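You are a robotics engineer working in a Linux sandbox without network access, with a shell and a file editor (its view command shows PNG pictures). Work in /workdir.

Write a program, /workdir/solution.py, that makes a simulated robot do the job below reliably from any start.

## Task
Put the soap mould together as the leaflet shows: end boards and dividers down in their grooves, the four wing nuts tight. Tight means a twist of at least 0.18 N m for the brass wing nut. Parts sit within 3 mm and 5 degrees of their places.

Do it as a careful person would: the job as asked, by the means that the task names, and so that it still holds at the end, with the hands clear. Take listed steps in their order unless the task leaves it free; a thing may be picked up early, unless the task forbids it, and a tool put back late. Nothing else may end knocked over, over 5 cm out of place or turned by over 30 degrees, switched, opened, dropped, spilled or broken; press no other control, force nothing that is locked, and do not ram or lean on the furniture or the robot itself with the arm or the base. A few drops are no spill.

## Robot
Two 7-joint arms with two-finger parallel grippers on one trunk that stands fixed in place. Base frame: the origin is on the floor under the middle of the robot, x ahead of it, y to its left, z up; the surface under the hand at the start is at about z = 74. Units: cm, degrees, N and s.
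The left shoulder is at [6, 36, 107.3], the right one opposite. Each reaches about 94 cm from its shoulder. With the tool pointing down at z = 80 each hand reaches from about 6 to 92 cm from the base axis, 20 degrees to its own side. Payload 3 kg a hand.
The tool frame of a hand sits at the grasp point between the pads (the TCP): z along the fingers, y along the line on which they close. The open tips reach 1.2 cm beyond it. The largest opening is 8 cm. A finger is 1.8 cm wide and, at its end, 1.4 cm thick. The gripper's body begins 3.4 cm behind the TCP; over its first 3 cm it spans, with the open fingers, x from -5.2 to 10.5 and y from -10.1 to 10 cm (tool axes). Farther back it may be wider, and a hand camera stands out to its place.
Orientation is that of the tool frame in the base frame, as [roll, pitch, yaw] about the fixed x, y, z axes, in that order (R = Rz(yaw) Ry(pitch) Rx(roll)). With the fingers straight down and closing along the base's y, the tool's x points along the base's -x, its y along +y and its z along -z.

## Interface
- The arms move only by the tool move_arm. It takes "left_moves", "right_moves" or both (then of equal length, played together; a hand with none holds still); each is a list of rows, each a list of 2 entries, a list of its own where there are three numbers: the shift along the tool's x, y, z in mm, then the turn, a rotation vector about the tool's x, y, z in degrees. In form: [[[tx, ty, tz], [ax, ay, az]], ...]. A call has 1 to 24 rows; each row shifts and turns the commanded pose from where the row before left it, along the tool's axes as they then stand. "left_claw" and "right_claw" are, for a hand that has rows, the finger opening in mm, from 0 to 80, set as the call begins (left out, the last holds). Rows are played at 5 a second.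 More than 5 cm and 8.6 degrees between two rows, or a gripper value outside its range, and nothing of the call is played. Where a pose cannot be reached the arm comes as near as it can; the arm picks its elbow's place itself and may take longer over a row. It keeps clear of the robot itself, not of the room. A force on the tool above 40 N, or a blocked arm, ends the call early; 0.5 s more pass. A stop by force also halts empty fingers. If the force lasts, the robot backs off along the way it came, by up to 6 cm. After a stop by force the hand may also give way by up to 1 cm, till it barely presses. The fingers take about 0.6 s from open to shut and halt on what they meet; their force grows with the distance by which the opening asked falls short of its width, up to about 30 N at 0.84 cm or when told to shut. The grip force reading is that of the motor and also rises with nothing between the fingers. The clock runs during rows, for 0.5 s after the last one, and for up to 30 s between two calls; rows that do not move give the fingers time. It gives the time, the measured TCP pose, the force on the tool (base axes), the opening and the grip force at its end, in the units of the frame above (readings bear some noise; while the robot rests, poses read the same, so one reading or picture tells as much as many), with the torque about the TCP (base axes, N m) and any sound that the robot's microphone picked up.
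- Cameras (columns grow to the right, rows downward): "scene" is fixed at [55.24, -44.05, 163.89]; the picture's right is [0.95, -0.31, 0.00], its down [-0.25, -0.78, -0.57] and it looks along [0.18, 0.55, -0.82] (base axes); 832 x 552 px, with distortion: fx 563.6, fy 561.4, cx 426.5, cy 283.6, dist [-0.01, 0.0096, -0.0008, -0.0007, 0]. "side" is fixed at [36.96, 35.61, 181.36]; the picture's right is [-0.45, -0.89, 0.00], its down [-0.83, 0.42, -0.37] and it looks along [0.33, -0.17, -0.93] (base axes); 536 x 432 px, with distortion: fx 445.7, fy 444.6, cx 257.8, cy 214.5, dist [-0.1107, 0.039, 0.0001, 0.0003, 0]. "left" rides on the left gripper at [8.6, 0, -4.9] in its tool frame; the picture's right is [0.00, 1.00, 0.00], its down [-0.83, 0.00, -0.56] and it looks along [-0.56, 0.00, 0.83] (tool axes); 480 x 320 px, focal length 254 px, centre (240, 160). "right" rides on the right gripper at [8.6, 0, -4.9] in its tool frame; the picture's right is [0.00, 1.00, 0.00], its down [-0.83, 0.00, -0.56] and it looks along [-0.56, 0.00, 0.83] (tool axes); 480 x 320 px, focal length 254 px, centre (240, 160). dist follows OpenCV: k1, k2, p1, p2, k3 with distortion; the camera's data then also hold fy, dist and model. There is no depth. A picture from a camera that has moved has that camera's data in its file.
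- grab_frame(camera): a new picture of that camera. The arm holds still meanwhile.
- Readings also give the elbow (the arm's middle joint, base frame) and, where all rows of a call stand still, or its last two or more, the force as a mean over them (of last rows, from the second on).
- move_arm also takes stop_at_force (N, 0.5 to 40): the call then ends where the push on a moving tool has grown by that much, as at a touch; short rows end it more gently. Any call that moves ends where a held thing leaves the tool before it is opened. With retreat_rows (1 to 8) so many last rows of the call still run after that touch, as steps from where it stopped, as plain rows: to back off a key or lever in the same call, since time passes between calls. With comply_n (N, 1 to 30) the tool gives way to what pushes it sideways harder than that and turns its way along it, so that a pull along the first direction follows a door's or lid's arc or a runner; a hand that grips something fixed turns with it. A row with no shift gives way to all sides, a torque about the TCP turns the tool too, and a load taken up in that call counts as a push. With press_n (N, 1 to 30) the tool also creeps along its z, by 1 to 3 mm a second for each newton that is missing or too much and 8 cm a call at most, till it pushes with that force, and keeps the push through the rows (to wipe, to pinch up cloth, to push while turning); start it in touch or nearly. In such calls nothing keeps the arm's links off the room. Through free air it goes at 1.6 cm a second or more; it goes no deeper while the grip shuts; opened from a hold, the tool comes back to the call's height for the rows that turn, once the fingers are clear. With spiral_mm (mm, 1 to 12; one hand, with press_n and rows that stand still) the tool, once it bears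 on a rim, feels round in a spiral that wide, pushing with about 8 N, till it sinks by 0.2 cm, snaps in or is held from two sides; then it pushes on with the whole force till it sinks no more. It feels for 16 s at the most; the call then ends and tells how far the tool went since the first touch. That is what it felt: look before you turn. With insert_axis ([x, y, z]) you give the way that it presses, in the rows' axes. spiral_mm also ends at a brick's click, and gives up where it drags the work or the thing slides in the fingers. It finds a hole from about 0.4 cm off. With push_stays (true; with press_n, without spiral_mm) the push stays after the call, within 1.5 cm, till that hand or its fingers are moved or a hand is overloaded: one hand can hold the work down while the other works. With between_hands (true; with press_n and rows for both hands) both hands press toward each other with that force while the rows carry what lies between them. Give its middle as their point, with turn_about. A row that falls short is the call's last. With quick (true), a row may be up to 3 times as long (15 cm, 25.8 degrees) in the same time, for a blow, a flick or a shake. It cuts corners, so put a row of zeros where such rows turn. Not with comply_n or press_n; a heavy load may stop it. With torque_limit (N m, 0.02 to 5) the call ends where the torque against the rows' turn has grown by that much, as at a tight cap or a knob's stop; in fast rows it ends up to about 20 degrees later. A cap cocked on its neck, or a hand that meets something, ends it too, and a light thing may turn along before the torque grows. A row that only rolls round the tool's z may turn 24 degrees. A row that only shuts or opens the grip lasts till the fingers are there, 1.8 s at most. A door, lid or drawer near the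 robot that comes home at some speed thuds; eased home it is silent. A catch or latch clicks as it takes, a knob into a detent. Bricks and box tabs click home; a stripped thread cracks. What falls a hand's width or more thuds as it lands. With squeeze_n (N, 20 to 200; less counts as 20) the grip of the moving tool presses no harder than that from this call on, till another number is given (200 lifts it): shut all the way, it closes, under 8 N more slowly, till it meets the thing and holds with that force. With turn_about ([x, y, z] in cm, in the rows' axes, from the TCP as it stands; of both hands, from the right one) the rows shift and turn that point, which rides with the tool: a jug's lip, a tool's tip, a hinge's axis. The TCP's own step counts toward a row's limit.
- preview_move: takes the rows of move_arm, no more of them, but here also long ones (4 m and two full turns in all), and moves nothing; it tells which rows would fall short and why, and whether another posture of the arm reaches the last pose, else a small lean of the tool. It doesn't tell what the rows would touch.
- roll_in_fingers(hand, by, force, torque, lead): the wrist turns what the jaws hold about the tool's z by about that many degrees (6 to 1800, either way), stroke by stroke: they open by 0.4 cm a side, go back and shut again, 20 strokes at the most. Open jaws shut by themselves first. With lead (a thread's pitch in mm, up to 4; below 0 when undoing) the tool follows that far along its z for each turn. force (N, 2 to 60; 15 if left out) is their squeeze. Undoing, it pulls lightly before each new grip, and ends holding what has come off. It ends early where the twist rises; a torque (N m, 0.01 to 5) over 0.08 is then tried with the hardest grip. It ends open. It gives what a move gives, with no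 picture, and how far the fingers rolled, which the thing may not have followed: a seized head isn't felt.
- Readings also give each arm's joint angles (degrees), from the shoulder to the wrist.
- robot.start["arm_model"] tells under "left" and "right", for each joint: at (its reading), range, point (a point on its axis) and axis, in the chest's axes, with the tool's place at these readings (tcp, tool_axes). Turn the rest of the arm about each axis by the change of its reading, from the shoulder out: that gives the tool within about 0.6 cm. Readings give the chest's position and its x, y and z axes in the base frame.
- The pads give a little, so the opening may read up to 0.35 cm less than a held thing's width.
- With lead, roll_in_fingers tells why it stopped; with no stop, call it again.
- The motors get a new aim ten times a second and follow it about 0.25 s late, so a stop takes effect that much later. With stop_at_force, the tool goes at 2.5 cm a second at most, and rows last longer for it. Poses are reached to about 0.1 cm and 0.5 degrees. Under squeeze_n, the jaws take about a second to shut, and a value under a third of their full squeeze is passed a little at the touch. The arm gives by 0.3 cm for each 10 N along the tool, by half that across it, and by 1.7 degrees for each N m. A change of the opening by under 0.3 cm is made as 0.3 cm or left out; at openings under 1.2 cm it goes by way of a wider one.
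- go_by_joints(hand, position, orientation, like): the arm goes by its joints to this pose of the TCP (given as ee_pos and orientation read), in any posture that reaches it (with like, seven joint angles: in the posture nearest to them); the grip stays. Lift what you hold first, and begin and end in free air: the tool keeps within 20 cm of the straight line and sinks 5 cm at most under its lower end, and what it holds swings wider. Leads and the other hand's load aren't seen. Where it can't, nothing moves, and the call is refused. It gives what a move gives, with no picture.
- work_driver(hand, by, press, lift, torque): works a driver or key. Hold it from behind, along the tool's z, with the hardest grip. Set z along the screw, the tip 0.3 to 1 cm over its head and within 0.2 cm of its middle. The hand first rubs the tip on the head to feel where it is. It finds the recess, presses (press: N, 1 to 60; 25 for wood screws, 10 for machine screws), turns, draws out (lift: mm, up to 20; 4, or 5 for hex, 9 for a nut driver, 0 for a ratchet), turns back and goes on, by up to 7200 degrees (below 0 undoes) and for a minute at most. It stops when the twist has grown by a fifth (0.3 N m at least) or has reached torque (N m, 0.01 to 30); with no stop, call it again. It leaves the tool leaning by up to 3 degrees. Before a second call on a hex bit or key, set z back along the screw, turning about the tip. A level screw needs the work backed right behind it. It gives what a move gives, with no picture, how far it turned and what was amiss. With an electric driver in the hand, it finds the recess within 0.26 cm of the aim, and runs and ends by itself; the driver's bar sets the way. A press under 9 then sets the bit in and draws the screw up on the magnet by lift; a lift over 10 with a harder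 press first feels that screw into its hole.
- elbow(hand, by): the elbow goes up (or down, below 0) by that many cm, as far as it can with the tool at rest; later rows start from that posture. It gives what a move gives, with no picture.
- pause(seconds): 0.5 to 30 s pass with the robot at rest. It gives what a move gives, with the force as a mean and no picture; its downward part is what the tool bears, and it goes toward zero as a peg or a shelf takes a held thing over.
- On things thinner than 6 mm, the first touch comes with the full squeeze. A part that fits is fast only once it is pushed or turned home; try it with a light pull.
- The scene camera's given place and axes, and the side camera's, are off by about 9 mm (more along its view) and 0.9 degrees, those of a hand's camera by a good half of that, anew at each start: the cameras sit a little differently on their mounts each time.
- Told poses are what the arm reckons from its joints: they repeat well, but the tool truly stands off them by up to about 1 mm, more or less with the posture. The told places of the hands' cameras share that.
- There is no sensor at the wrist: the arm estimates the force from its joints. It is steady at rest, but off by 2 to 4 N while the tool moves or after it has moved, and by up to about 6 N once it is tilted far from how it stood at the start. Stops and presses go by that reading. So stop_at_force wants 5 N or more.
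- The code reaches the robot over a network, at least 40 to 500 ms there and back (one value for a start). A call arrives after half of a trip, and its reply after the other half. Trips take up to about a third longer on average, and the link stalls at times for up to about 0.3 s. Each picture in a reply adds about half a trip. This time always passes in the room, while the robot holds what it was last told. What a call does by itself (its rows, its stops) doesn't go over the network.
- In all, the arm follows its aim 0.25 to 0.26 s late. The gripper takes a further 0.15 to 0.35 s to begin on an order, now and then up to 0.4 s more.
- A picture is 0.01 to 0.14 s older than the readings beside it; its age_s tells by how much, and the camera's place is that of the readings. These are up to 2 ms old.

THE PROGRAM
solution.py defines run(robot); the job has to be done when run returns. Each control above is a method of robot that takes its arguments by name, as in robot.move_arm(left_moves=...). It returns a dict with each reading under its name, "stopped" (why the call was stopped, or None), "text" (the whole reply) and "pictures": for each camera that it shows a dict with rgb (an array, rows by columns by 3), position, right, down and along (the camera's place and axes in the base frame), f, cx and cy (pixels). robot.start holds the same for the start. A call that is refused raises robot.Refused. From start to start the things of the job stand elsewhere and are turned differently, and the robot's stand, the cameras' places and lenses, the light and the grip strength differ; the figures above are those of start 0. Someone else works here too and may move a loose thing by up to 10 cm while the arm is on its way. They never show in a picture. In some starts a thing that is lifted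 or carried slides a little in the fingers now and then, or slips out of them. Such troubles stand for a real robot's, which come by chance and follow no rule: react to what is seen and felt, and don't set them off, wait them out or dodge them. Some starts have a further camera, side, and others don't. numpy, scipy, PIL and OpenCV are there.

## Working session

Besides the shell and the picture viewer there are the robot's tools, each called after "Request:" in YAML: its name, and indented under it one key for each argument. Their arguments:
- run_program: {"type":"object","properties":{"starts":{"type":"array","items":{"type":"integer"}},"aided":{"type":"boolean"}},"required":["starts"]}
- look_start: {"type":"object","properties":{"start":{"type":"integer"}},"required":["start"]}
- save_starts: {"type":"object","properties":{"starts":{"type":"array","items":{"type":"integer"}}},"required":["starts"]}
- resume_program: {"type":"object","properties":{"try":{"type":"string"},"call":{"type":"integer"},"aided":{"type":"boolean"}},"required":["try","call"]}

Start 0 reads:
clock: 0.0
left_ee_pos: [46.38, 30.94, 105.5]
left_orientation: [-180.0, 0.0, -180.0]
left_contact_force: [0.0, 0.0, 0.0]
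left_wrist_torque: [0.0, 0.0, 0.0]
left_opening: 7.99
left_finger_force: 0.1
left_joint angles: [3.4, -23.6, 3.6, 145.5, 1.7, 58.0, 5.8]
left_elbow: [0.92, 35.81, 139.61]
right_ee_pos: [55.54, -13.63, 103.86]
right_orientation: [-179.9, 0.0, 179.9]
right_contact_force: [0.0, 0.0, 0.0]
right_wrist_torque: [0.0, 0.0, 0.0]
right_opening: 7.99
right_finger_force: 0.0
right_joint angles: [19.9, 1.3, 4.5, 121.9, -0.2, 56.8, 24.5]
right_elbow: [14.21, -32.42, 138.69]
chest position: [-0.01, 0.01, 107.29]
chest axes: [[1.0, -0.0002, 0.0], [0.0002, 1.0, 0.0], [0.0, 0.0, 1.0]]
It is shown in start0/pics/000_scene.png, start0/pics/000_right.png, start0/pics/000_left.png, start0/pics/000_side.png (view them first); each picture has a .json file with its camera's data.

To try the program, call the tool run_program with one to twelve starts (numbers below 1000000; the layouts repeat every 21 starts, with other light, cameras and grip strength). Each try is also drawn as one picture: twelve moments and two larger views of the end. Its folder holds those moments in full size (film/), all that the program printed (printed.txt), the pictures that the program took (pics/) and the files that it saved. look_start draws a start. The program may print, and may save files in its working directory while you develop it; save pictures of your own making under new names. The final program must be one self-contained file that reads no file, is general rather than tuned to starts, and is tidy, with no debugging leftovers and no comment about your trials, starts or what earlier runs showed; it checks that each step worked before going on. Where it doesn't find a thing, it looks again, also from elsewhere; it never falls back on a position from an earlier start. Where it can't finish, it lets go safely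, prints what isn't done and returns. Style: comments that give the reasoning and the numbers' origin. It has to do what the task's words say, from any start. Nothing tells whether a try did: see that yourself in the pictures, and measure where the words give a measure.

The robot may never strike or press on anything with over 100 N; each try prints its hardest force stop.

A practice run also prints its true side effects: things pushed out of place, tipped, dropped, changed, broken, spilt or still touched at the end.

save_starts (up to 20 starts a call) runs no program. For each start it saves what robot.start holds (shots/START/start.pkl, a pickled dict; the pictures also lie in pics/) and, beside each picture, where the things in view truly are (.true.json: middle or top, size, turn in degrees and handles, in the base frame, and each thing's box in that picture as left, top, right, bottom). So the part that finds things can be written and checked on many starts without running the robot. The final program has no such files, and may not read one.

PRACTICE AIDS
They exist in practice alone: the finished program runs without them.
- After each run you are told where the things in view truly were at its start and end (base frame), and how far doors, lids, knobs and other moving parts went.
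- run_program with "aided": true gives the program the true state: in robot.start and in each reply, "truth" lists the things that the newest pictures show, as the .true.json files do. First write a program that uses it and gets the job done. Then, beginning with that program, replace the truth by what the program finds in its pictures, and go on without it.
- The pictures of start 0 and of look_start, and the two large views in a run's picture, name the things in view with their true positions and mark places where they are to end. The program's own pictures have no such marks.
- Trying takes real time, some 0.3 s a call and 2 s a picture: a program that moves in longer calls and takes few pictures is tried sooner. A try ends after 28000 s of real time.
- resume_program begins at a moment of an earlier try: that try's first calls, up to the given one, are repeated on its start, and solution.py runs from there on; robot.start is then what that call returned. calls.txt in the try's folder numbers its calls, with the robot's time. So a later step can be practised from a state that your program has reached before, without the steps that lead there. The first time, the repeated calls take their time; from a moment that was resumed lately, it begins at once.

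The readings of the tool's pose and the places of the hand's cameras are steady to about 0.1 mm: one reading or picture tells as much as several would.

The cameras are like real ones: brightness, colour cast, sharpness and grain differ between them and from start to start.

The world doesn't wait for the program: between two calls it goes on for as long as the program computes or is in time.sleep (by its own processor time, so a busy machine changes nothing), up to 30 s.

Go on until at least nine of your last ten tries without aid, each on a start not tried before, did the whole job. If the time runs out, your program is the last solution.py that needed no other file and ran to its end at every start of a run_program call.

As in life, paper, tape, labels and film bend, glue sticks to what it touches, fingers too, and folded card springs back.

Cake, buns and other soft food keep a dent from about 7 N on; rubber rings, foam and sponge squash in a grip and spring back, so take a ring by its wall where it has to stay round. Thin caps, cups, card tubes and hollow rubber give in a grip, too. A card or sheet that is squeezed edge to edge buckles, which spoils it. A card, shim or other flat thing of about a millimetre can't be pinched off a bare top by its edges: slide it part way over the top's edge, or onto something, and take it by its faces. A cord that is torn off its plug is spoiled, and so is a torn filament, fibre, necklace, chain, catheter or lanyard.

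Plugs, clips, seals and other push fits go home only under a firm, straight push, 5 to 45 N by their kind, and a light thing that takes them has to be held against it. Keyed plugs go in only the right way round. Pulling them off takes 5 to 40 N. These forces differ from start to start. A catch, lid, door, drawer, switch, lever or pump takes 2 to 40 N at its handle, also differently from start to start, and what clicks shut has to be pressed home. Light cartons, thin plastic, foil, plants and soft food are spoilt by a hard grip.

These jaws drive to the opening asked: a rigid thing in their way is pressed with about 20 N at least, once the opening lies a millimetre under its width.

```bash
cd /workdir; ls -laR . | head -50; for f in start0/pics/*.json; do echo $f; cat $f; echo; done; nproc; free -g; python3 -V
```

```text
.:
total 16
drwxr-xr-x  4 agent agent 4096 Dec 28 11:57 .
drwxr-xr-x 22 root  root  4096 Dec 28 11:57 ..
drwxr-xr-x  2 agent agent 4096 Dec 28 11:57 pics
drwxr-xr-x  3 agent agent 4096 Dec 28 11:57 start0

./pics:
total 8
drwxr-xr-x 2 agent agent 4096 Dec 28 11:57 .
drwxr-xr-x 4 agent agent 4096 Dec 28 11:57 ..

./start0:
total 12
drwxr-xr-x 3 agent agent 4096 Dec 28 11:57 .
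drwxr-xr-x 4 agent agent 4096 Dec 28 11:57 ..
drwxr-xr-x 2 agent agent 4096 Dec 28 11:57 pics

./start0/pics:
total 1516
drwxr-xr-x 2 agent agent   4096 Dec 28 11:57 .
drwxr-xr-x 3 agent agent   4096 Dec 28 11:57 ..
-rw-r--r-- 1 agent agent    194 Jan  1  1970 000_left.json
-rw-r--r-- 1 agent agent 227058 Jan  1  1970 000_left.png
-rw-r--r-- 1 agent agent    193 Jan  1  1970 000_right.json
-rw-r--r-- 1 agent agent 187203 Jan  1  1970 000_right.png
-rw-r--r-- 1 agent agent    274 Jan  1  1970 000_scene.json
-rw-r--r-- 1 agent agent 729844 Jan  1  1970 000_scene.png
-rw-r--r-- 1 agent agent    274 Jan  1  1970 000_side.json
-rw-r--r-- 1 agent agent 373511 Jan  1  1970 000_side.png
start0/pics/000_left.json
{"position": [37.82, 30.97, 110.43], "right": [-0.0005, 1.0, 0.0011], "down": [0.8265, -0.0003, 0.5629], "along": [0.5629, 0.0011, -0.8265], "f": 254.1, "cx": 240.0, "cy": 160.0, "age_s": 0.041}
start0/pics/000_right.json
{"position": [46.96, -13.66, 108.8], "right": [0.0006, 1.0, -0.0003], "down": [0.8272, -0.0003, 0.562], "along": [0.562, -0.0005, -0.8272], "f": 254.1, "cx": 240.0, "cy": 160.0, "age_s": 0.045}
start0/pics/000_scene.json
{"position": [55.24, -44.05, 163.89], "right": [0.9508, -0.3098, 0.0], "down": [-0.2536, -0.7784, -0.5743], "along": [0.1779, 0.546, -0.8187], "f": 563.6, "cx": 426.5, "cy": 283.6, "fy": 561.4, "dist": [-0.01, 0.0096, -0.0008, -0.0007, 0], "model": "radial", "age_s": 0.087}
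start0/pics/000_side.json
{"position": [36.96, 35.61, 181.36], "right": [-0.4504, -0.8929, 0.0], "down": [-0.8297, 0.4185, -0.3693], "along": [0.3297, -0.1663, -0.9293], "f": 445.7, "cx": 257.8, "cy": 214.5, "fy": 444.6, "dist": [-0.1107, 0.039, 0.0001, 0.0003, 0], "model": "radial", "age_s": 0.064}
2
               total        used        free      shared  buff/cache   available
Mem:               3           0           3           0           0           3
Swap:              0           0           0
Python 3.13.15
```

View /workdir/start0/pics/000_scene.png

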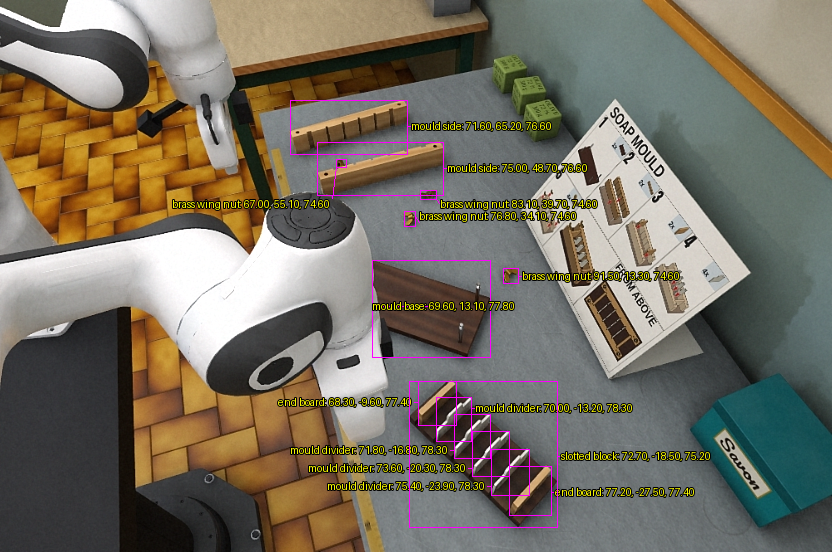

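View /workdir/start0/pics/000_right.png

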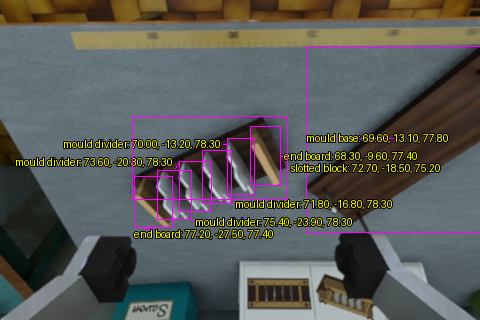

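View /workdir/start0/pics/000_left.png

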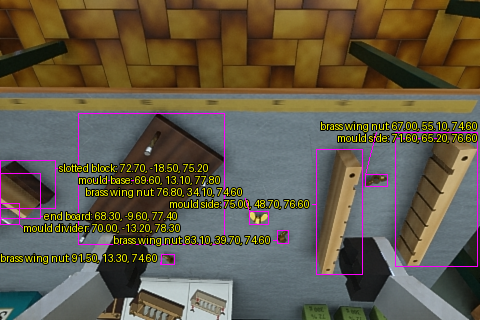

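View /workdir/start0/pics/000_side.png

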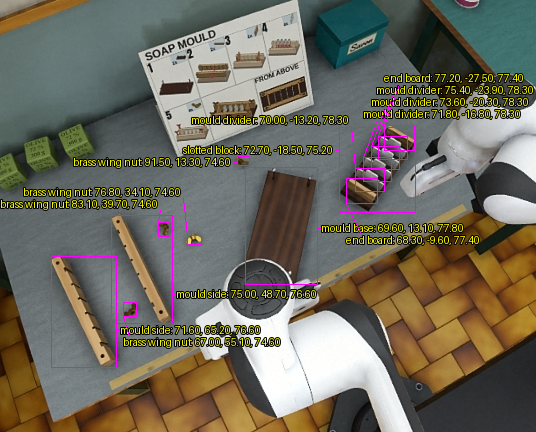

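Request:
save_starts:
  starts: [0,1,2,3,4,5,6,7,8,9]

```text
shots/0: start.pkl, pics/000_scene.true.json, pics/000_right.true.json, pics/000_left.true.json, pics/000_side.true.json
shots/1: start.pkl, pics/000_scene.true.json, pics/000_right.true.json, pics/000_left.true.json, pics/000_side.true.json
shots/2: start.pkl, pics/000_scene.true.json, pics/000_right.true.json, pics/000_left.true.json, pics/000_side.true.json
shots/3: start.pkl, pics/000_scene.true.json, pics/000_right.true.json, pics/000_left.true.json, pics/000_side.true.json
shots/4: start.pkl, pics/000_scene.true.json, pics/000_right.true.json, pics/000_left.true.json, pics/000_side.true.json
shots/5: start.pkl, pics/000_scene.true.json, pics/000_right.true.json, pics/000_left.true.json, pics/000_side.true.json
shots/6: start.pkl, pics/000_scene.true.json, pics/000_right.true.json, pics/000_left.true.json, pics/000_side.true.json
shots/7: start.pkl, pics/000_scene.true.json, pics/000_right.true.json, pics/000_left.true.json, pics/000_side.true.json
shots/8: start.pkl, pics/000_scene.true.json, pics/000_right.true.json, pics/000_left.true.json, pics/000_side.true.json
shots/9: start.pkl, pics/000_scene.true.json, pics/000_right.true.json, pics/000_left.true.json, pics/000_side.true.json
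```

```bash
cd /workdir; ls shots/0 shots/0/pics; cat shots/0/pics/000_scene.true.json; echo; python3 -c "
import pickle
d=pickle.load(open('shots/0/start.pkl','rb'))
for k,v in d.items():
    if k=='pictures':
        for c,p in v.items(): print(c,{a:(b if a!='rgb' else b.shape) for a,b in p.items()})
    else: print(k,v)
"; pip list 2>/dev/null
```

```text
shots/0:
pics
start.pkl

shots/0/pics:
000_left.json
000_left.png
000_left.true.json
000_right.json
000_right.png
000_right.true.json
000_scene.json
000_scene.png
000_scene.true.json
000_side.json
000_side.png
000_side.true.json
{"time_s": 0.0, "things": [{"name": "mould base", "centre": [69.6, 13.1, 77.8], "size": [30.0, 13.2, 7.7], "yaw": -40.0, "tilt": 0, "foot_top_z": [74.0, 81.7], "box": [372, 260, 490, 357]}, {"name": "mould side", "centre": [75.0, 48.7, 76.6], "size": [28.8, 2.4, 5.2], "yaw": 3.0, "tilt": 0, "foot_top_z": [74.0, 79.2], "box": [317, 142, 443, 195]}, {"name": "mould side", "centre": [71.6, 65.2, 76.6], "size": [28.8, 2.4, 5.2], "yaw": -174.0, "tilt": 0, "foot_top_z": [74.0, 79.2], "box": [290, 100, 407, 154]}, {"name": "end board", "centre": [68.3, -9.6, 77.4], "size": [1.0, 7.8, 5.2], "yaw": -63.0, "tilt": 0, "foot_top_z": [74.8, 80.0], "box": [418, 381, 456, 425]}, {"name": "mould divider", "centre": [70.0, -13.2, 78.3], "size": [0.4, 7.8, 7.0], "yaw": -63.0, "tilt": 0, "foot_top_z": [74.8, 81.8], "box": [436, 397, 471, 441]}, {"name": "mould divider", "centre": [71.8, -16.8, 78.3], "size": [0.4, 7.8, 7.0], "yaw": -63.0, "tilt": 0, "foot_top_z": [74.8, 81.8], "box": [454, 414, 490, 458]}, {"name": "mould divider", "centre": [73.6, -20.3, 78.3], "size": [0.4, 7.8, 7.0], "yaw": -63.0, "tilt": 0, "foot_top_z": [74.8, 81.8], "box": [472, 431, 509, 476]}, {"name": "mould divider", "centre": [75.4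, -23.9, 78.3], "size": [0.4, 7.8, 7.0], "yaw": -63.0, "tilt": 0, "foot_top_z": [74.8, 81.8], "box": [491, 449, 529, 495]}, {"name": "end board", "centre": [77.2, -27.5, 77.4], "size": [1.0, 7.8, 5.2], "yaw": -63.0, "tilt": 0, "foot_top_z": [74.8, 80.0], "box": [509, 466, 551, 515]}, {"name": "brass wing nut", "centre": [83.1, 39.7, 74.6], "size": [3.8, 1.6, 2.1], "yaw": -178.0, "tilt": 114, "foot_top_z": [73.5, 75.8], "box": [420, 190, 436, 199]}, {"name": "brass wing nut", "centre": [67.0, 55.1, 74.6], "size": [3.8, 1.6, 2.1], "yaw": 113.0, "tilt": 114, "foot_top_z": [73.5, 75.8], "box": [336, 159, 346, 167]}, {"name": "brass wing nut", "centre": [76.8, 34.1, 74.6], "size": [3.8, 1.6, 2.1], "yaw": -100.0, "tilt": 114, "foot_top_z": [73.5, 75.8], "box": [404, 211, 415, 226]}, {"name": "brass wing nut", "centre": [91.5, 13.3, 74.6], "size": [3.8, 1.6, 2.1], "yaw": 28.0, "tilt": 114, "foot_top_z": [73.5, 75.8], "box": [503, 268, 518, 283]}, {"name": "slotted block", "centre": [72.7, -18.5, 75.2], "size": [24.0, 9.0, 2.4], "yaw": -63.0, "tilt": 0, "foot_top_z": [74.0, 76.4], "box": [409, 381, 557, 527]}]}
stopped None
text clock: 0.0
left_ee_pos: [46.38, 30.94, 105.5]
left_orientation: [-180.0, 0.0, -180.0]
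left_contact_force: [0.0, 0.0, 0.0]
left_wrist_torque: [0.0, 0.0, 0.0]
left_opening: 7.99
left_finger_force: 0.1
left_joint angles: [3.4, -23.6, 3.6, 145.5, 1.7, 58.0, 5.8]
left_elbow: [0.92, 35.81, 139.61]
right_ee_pos: [55.54, -13.63, 103.86]
right_orientation: [-179.9, 0.0, 179.9]
right_contact_force: [0.0, 0.0, 0.0]
right_wrist_torque: [0.0, 0.0, 0.0]
right_opening: 7.99
right_finger_force: 0.0
right_joint angles: [19.9, 1.3, 4.5, 121.9, -0.2, 56.8, 24.5]
right_elbow: [14.21, -32.42, 138.69]
chest position: [-0.01, 0.01, 107.29]
chest axes: [[1.0, -0.0002, 0.0], [0.0002, 1.0, 0.0], [0.0, 0.0, 1.0]]
clock 0.0
left_ee_pos [46.38, 30.94, 105.5]
left_orientation [-180.0, 0.0, -180.0]
left_contact_force [0.0, 0.0, 0.0]
left_wrist_torque [0.0, 0.0, 0.0]
left_opening 7.99
left_finger_force 0.1
left_joint angles [3.4, -23.6, 3.6, 145.5, 1.7, 58.0, 5.8]
left_elbow [0.92, 35.81, 139.61]
right_ee_pos [55.54, -13.63, 103.86]
right_orientation [-179.9, 0.0, 179.9]
right_contact_force [0.0, 0.0, 0.0]
right_wrist_torque [0.0, 0.0, 0.0]
right_opening 7.99
right_finger_force 0.0
right_joint angles [19.9, 1.3, 4.5, 121.9, -0.2, 56.8, 24.5]
right_elbow [14.21, -32.42, 138.69]
chest position [-0.01, 0.01, 107.29]
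chest axes [[1.0, -0.0002, 0.0], [0.0002, 1.0, 0.0], [0.0, 0.0, 1.0]]
scene {'position': array([ 55.24, -44.05, 163.89]), 'right': array([ 0.9508, -0.3098,  0.    ]), 'down': array([-0.2536, -0.7784, -0.5743]), 'along': array([ 0.1779,  0.546 , -0.8187]), 'f': 563.6, 'cx': 426.5, 'cy': 283.6, 'fy': 561.4, 'dist': array([-0.01  ,  0.0096, -0.0008, -0.0007,  0.    ]), 'model': 'radial', 'age_s': 0.087, 'rgb': (552, 832, 3)}
right {'position': array([ 46.96, -13.66, 108.8 ]), 'right': array([ 6.e-04,  1.e+00, -3.e-04]), 'down': array([ 8.272e-01, -3.000e-04,  5.620e-01]), 'along': array([ 5.620e-01, -5.000e-04, -8.272e-01]), 'f': 254.1, 'cx': 240.0, 'cy': 160.0, 'age_s': 0.045, 'rgb': (320, 480, 3)}
left {'position': array([ 37.82,  30.97, 110.43]), 'right': array([-5.0e-04,  1.0e+00,  1.1e-03]), 'down': array([ 8.265e-01, -3.000e-04,  5.629e-01]), 'along': array([ 0.5629,  0.0011, -0.8265]), 'f': 254.1, 'cx': 240.0, 'cy': 160.0, 'age_s': 0.041, 'rgb': (320, 480, 3)}
side {'position': array([ 36.96,  35.61, 181.36]), 'right': array([-0.4504, -0.8929,  0.    ]), 'down': array([-0.8297,  0.4185, -0.3693]), 'along': array([ 0.3297, -0.1663, -0.9293]), 'f': 445.7, 'cx': 257.8, 'cy': 214.5, 'fy': 444.6, 'dist': array([-1.107e-01,  3.900e-02,  1.000e-04,  3.000e-04,  0.000e+00]), 'model': 'radial', 'age_s': 0.064, 'rgb': (432, 536, 3)}
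arm_model {'left': {'at': [3.4, -23.57, 3.56, 145.54, 1.67, 57.99, 5.76], 'range': [[-164.0, 164.0], [-99.0, 99.0], [-164.0, 164.0], [6.0, 174.0], [-164.0, 164.0], [-33.0, 179.0], [-209.0, 119.0]], 'point': [[6.0, 36.0, 0.0], [6.0, 36.0, 0.0], [-6.61, 36.75, 28.96], [0.89, 35.79, 32.26], [37.61, 31.84, 18.9], [37.61, 31.84, 18.9], [46.37, 30.95, 8.2]], 'axis': [[0.0, 0.0, -1.0], [0.0593, 0.9982, 0.0], [0.3991, -0.0237, -0.9166], [0.116, 0.9929, 0.0248], [-0.8437, 0.0853, 0.53], [0.1006, 0.9949, 0.0001], [-0.0002, -0.0001, 1.0]], 'slides': [False, False, False, False, False, False, False], 'tcp': [46.37, 30.95, -1.8], 'tool_axes': [[-1.0, 0.0003, -0.0002], [0.0003, 1.0, 0.0001], [0.0002, 0.0001, -1.0]]}, 'right': {'at': [19.87, 1.31, 4.46, 121.91, -0.17, 56.84, 24.5], 'range': [[-164.0, 164.0], [-99.0, 99.0], [-164.0, 164.0], [6.0, 174.0], [-164.0, 164.0], [-33.0, 179.0], [-209.0, 119.0]], 'point': [[6.0, -36.0, 0.0], [6.0, -36.0, 0.0], [6.68, -35.75, 31.59], [14.19, -32.36, 31.4], [47.58, -17.24, 17.27], [47.58, -17.24, 17.27], [55.58, -13.61, 6.56]], 'axis': [[0.0, 0.0, 1.0], [-0.3398, 0.9405, 0.0], [0.0215, 0.0078, 0.9997], [-0.4119, 0.9112, 0.0018], [0.7619, 0.3455, -0.5478], [-0.4134, 0.9105, -0.0007], [-0.0006, -0.0011, -1.0]], 'slides': [False, False, False, False, False, False, False], 'tcp': [55.57, -13.62, -3.44], 'tool_axes': [[-1.0, 0.0014, 0.0006], [0.0014, 1.0, -0.0011], [-0.0006, -0.0011, -1.0]]}}
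```

```bash
cd /workdir; python3 -c "
from PIL import Image
im=Image.open('shots/0/pics/000_scene.png'); im.crop((510,80,770,390)).resize((1300,1550),Image.LANCZOS).save('/tmp/a.png')
im=Image.open('shots/0/pics/000_side.png'); im.crop((130,0,330,160)).resize((1400,1120),Image.LANCZOS).save('/tmp/b.png')
im=Image.open('shots/0/pics/000_scene.png'); im.crop((270,80,580,540)).resize((1085,1610),Image.LANCZOS).save('/tmp/c.png')
"; python3 -c "import numpy,scipy,cv2,PIL;print(numpy.__version__,scipy.__version__,cv2.__version__,PIL.__version__)"; python3 -c "import matplotlib; print(matplotlib.__version__)"; which gcc g++
```

```text
2.3.5 1.16.1 4.12.0 12.3.0Traceback (most recent call last):
  File "<string>", line 1, in <module>
    import matplotlib; print(matplotlib.__version__)
    ^^^^^^^^^^^^^^^^^
ModuleNotFoundError: No module named 'matplotlib'
which: no gcc in (/usr/local/sbin:/usr/local/bin:/usr/sbin:/usr/bin:/sbin:/bin)
which: no g++ in (/usr/local/sbin:/usr/local/bin:/usr/sbin:/usr/bin:/sbin:/bin)
```

View /tmp/a.png

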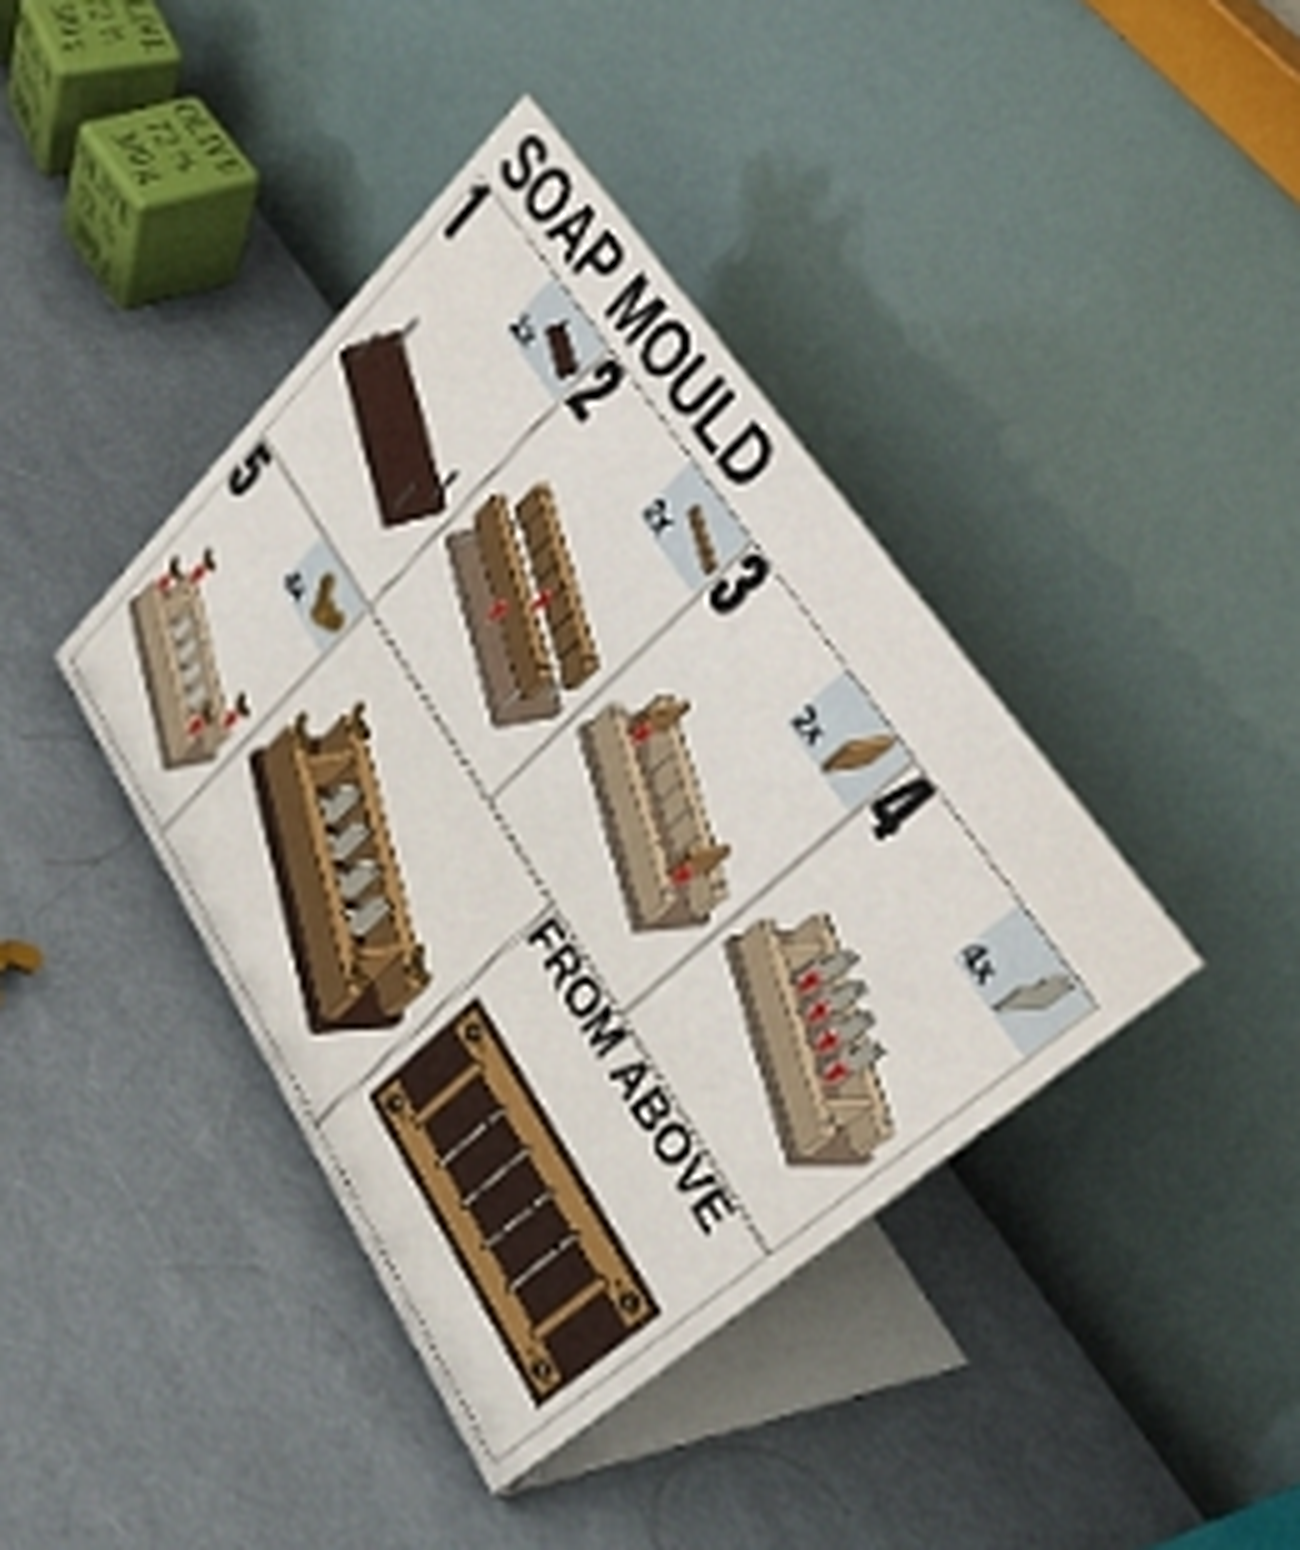

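View /tmp/b.png

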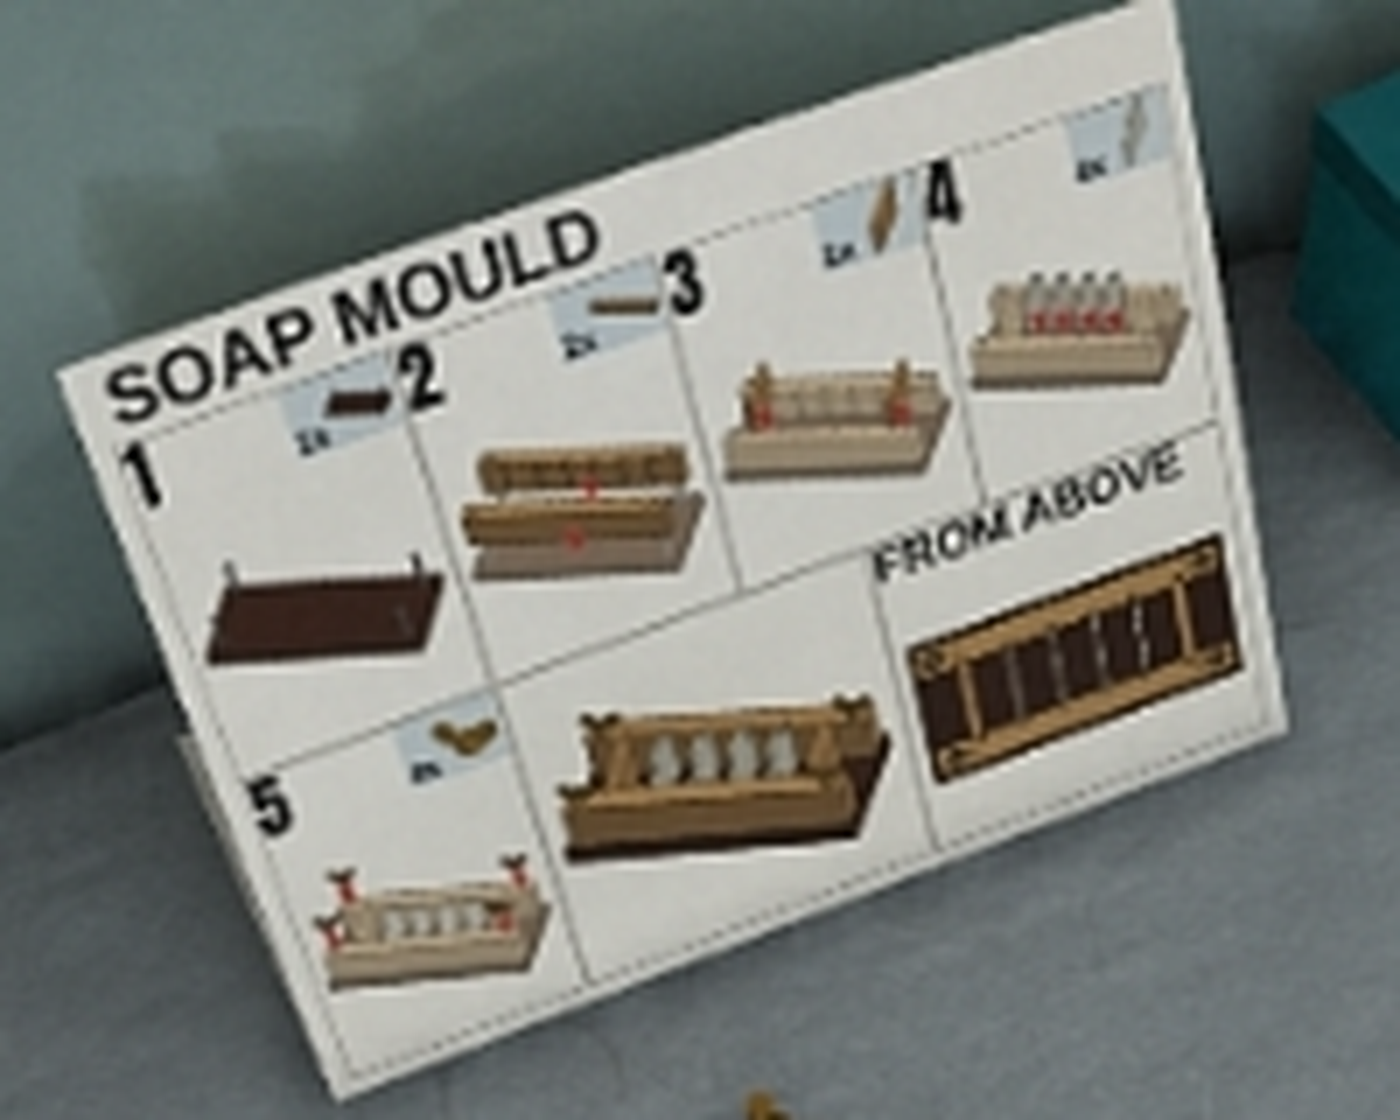

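View /tmp/c.png

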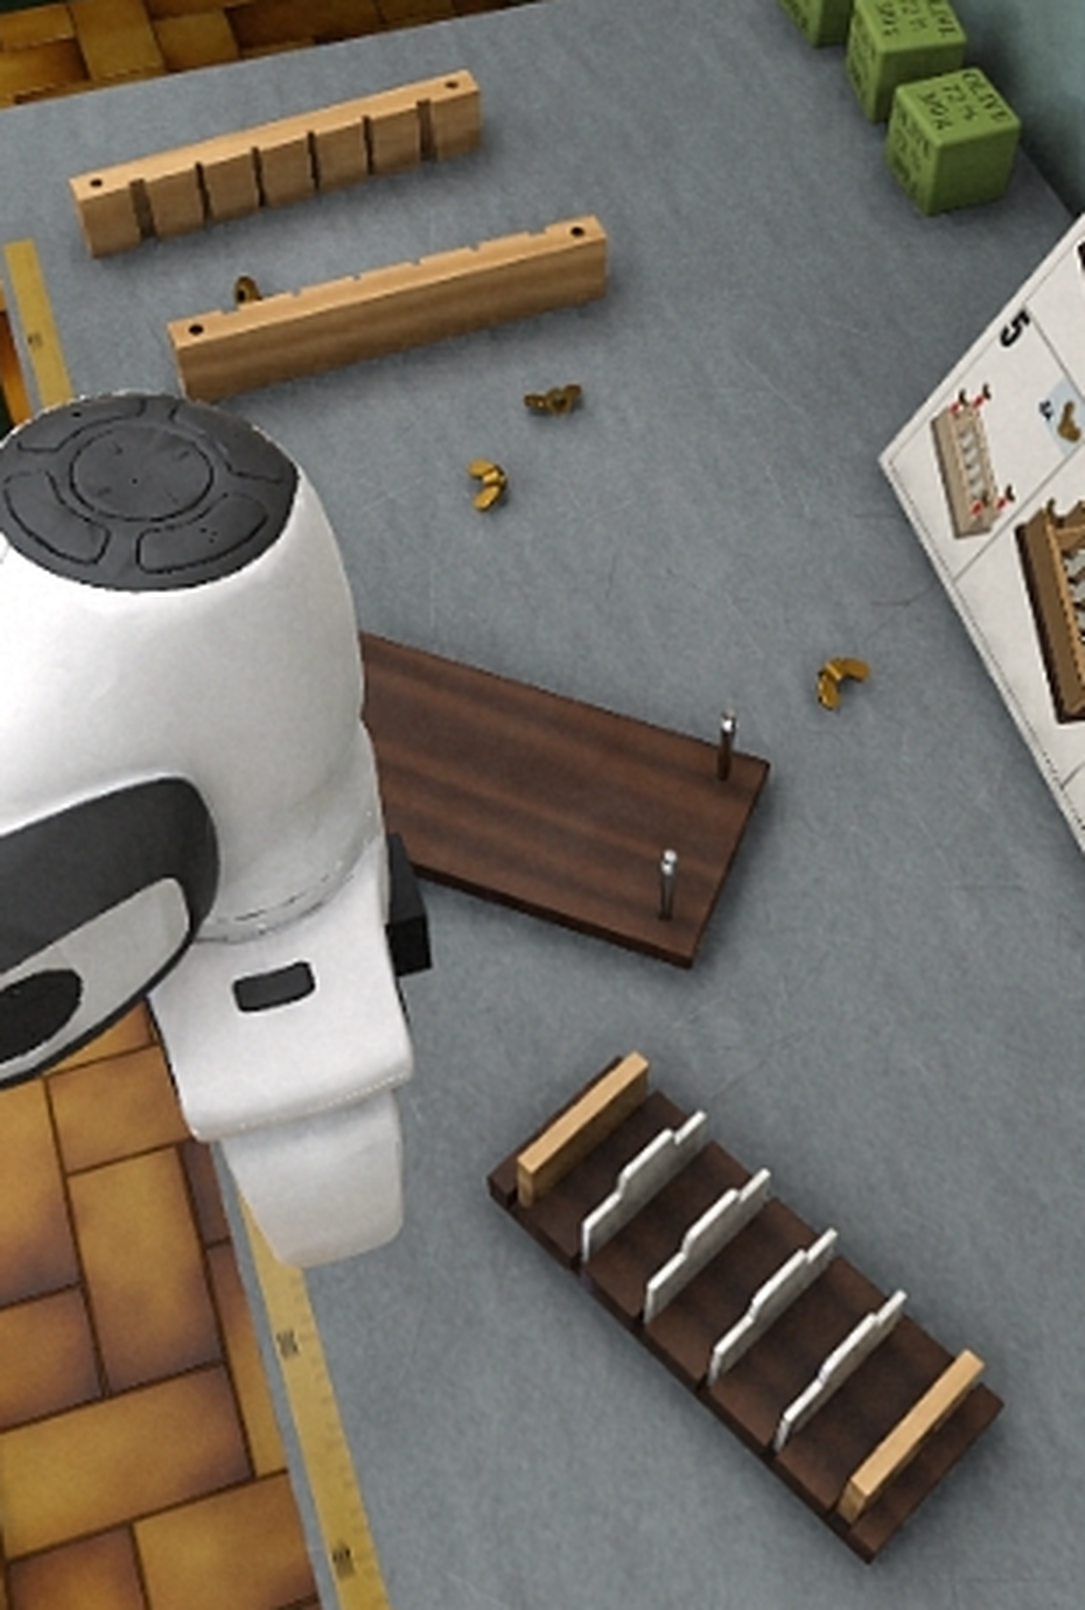

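Request:
save_starts:
  starts: [10,11,12,13,14,15,16,17,18,19,20]

```text
shots/10: start.pkl, pics/000_scene.true.json, pics/000_right.true.json, pics/000_left.true.json, pics/000_side.true.json
shots/11: start.pkl, pics/000_scene.true.json, pics/000_right.true.json, pics/000_left.true.json, pics/000_side.true.json
shots/12: start.pkl, pics/000_scene.true.json, pics/000_right.true.json, pics/000_left.true.json, pics/000_side.true.json
shots/13: start.pkl, pics/000_scene.true.json, pics/000_right.true.json, pics/000_left.true.json, pics/000_side.true.json
shots/14: start.pkl, pics/000_scene.true.json, pics/000_right.true.json, pics/000_left.true.json, pics/000_side.true.json
shots/15: start.pkl, pics/000_scene.true.json, pics/000_right.true.json, pics/000_left.true.json, pics/000_side.true.json
shots/16: start.pkl, pics/000_scene.true.json, pics/000_right.true.json, pics/000_left.true.json, pics/000_side.true.json
shots/17: start.pkl, pics/000_scene.true.json, pics/000_right.true.json, pics/000_left.true.json, pics/000_side.true.json
shots/18: start.pkl, pics/000_scene.true.json, pics/000_right.true.json, pics/000_left.true.json, pics/000_side.true.json
shots/19: start.pkl, pics/000_scene.true.json, pics/000_right.true.json, pics/000_left.true.json, pics/000_side.true.json
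shots/20: start.pkl, pics/000_scene.true.json, pics/000_right.true.json, pics/000_left.true.json, pics/000_side.true.json
```

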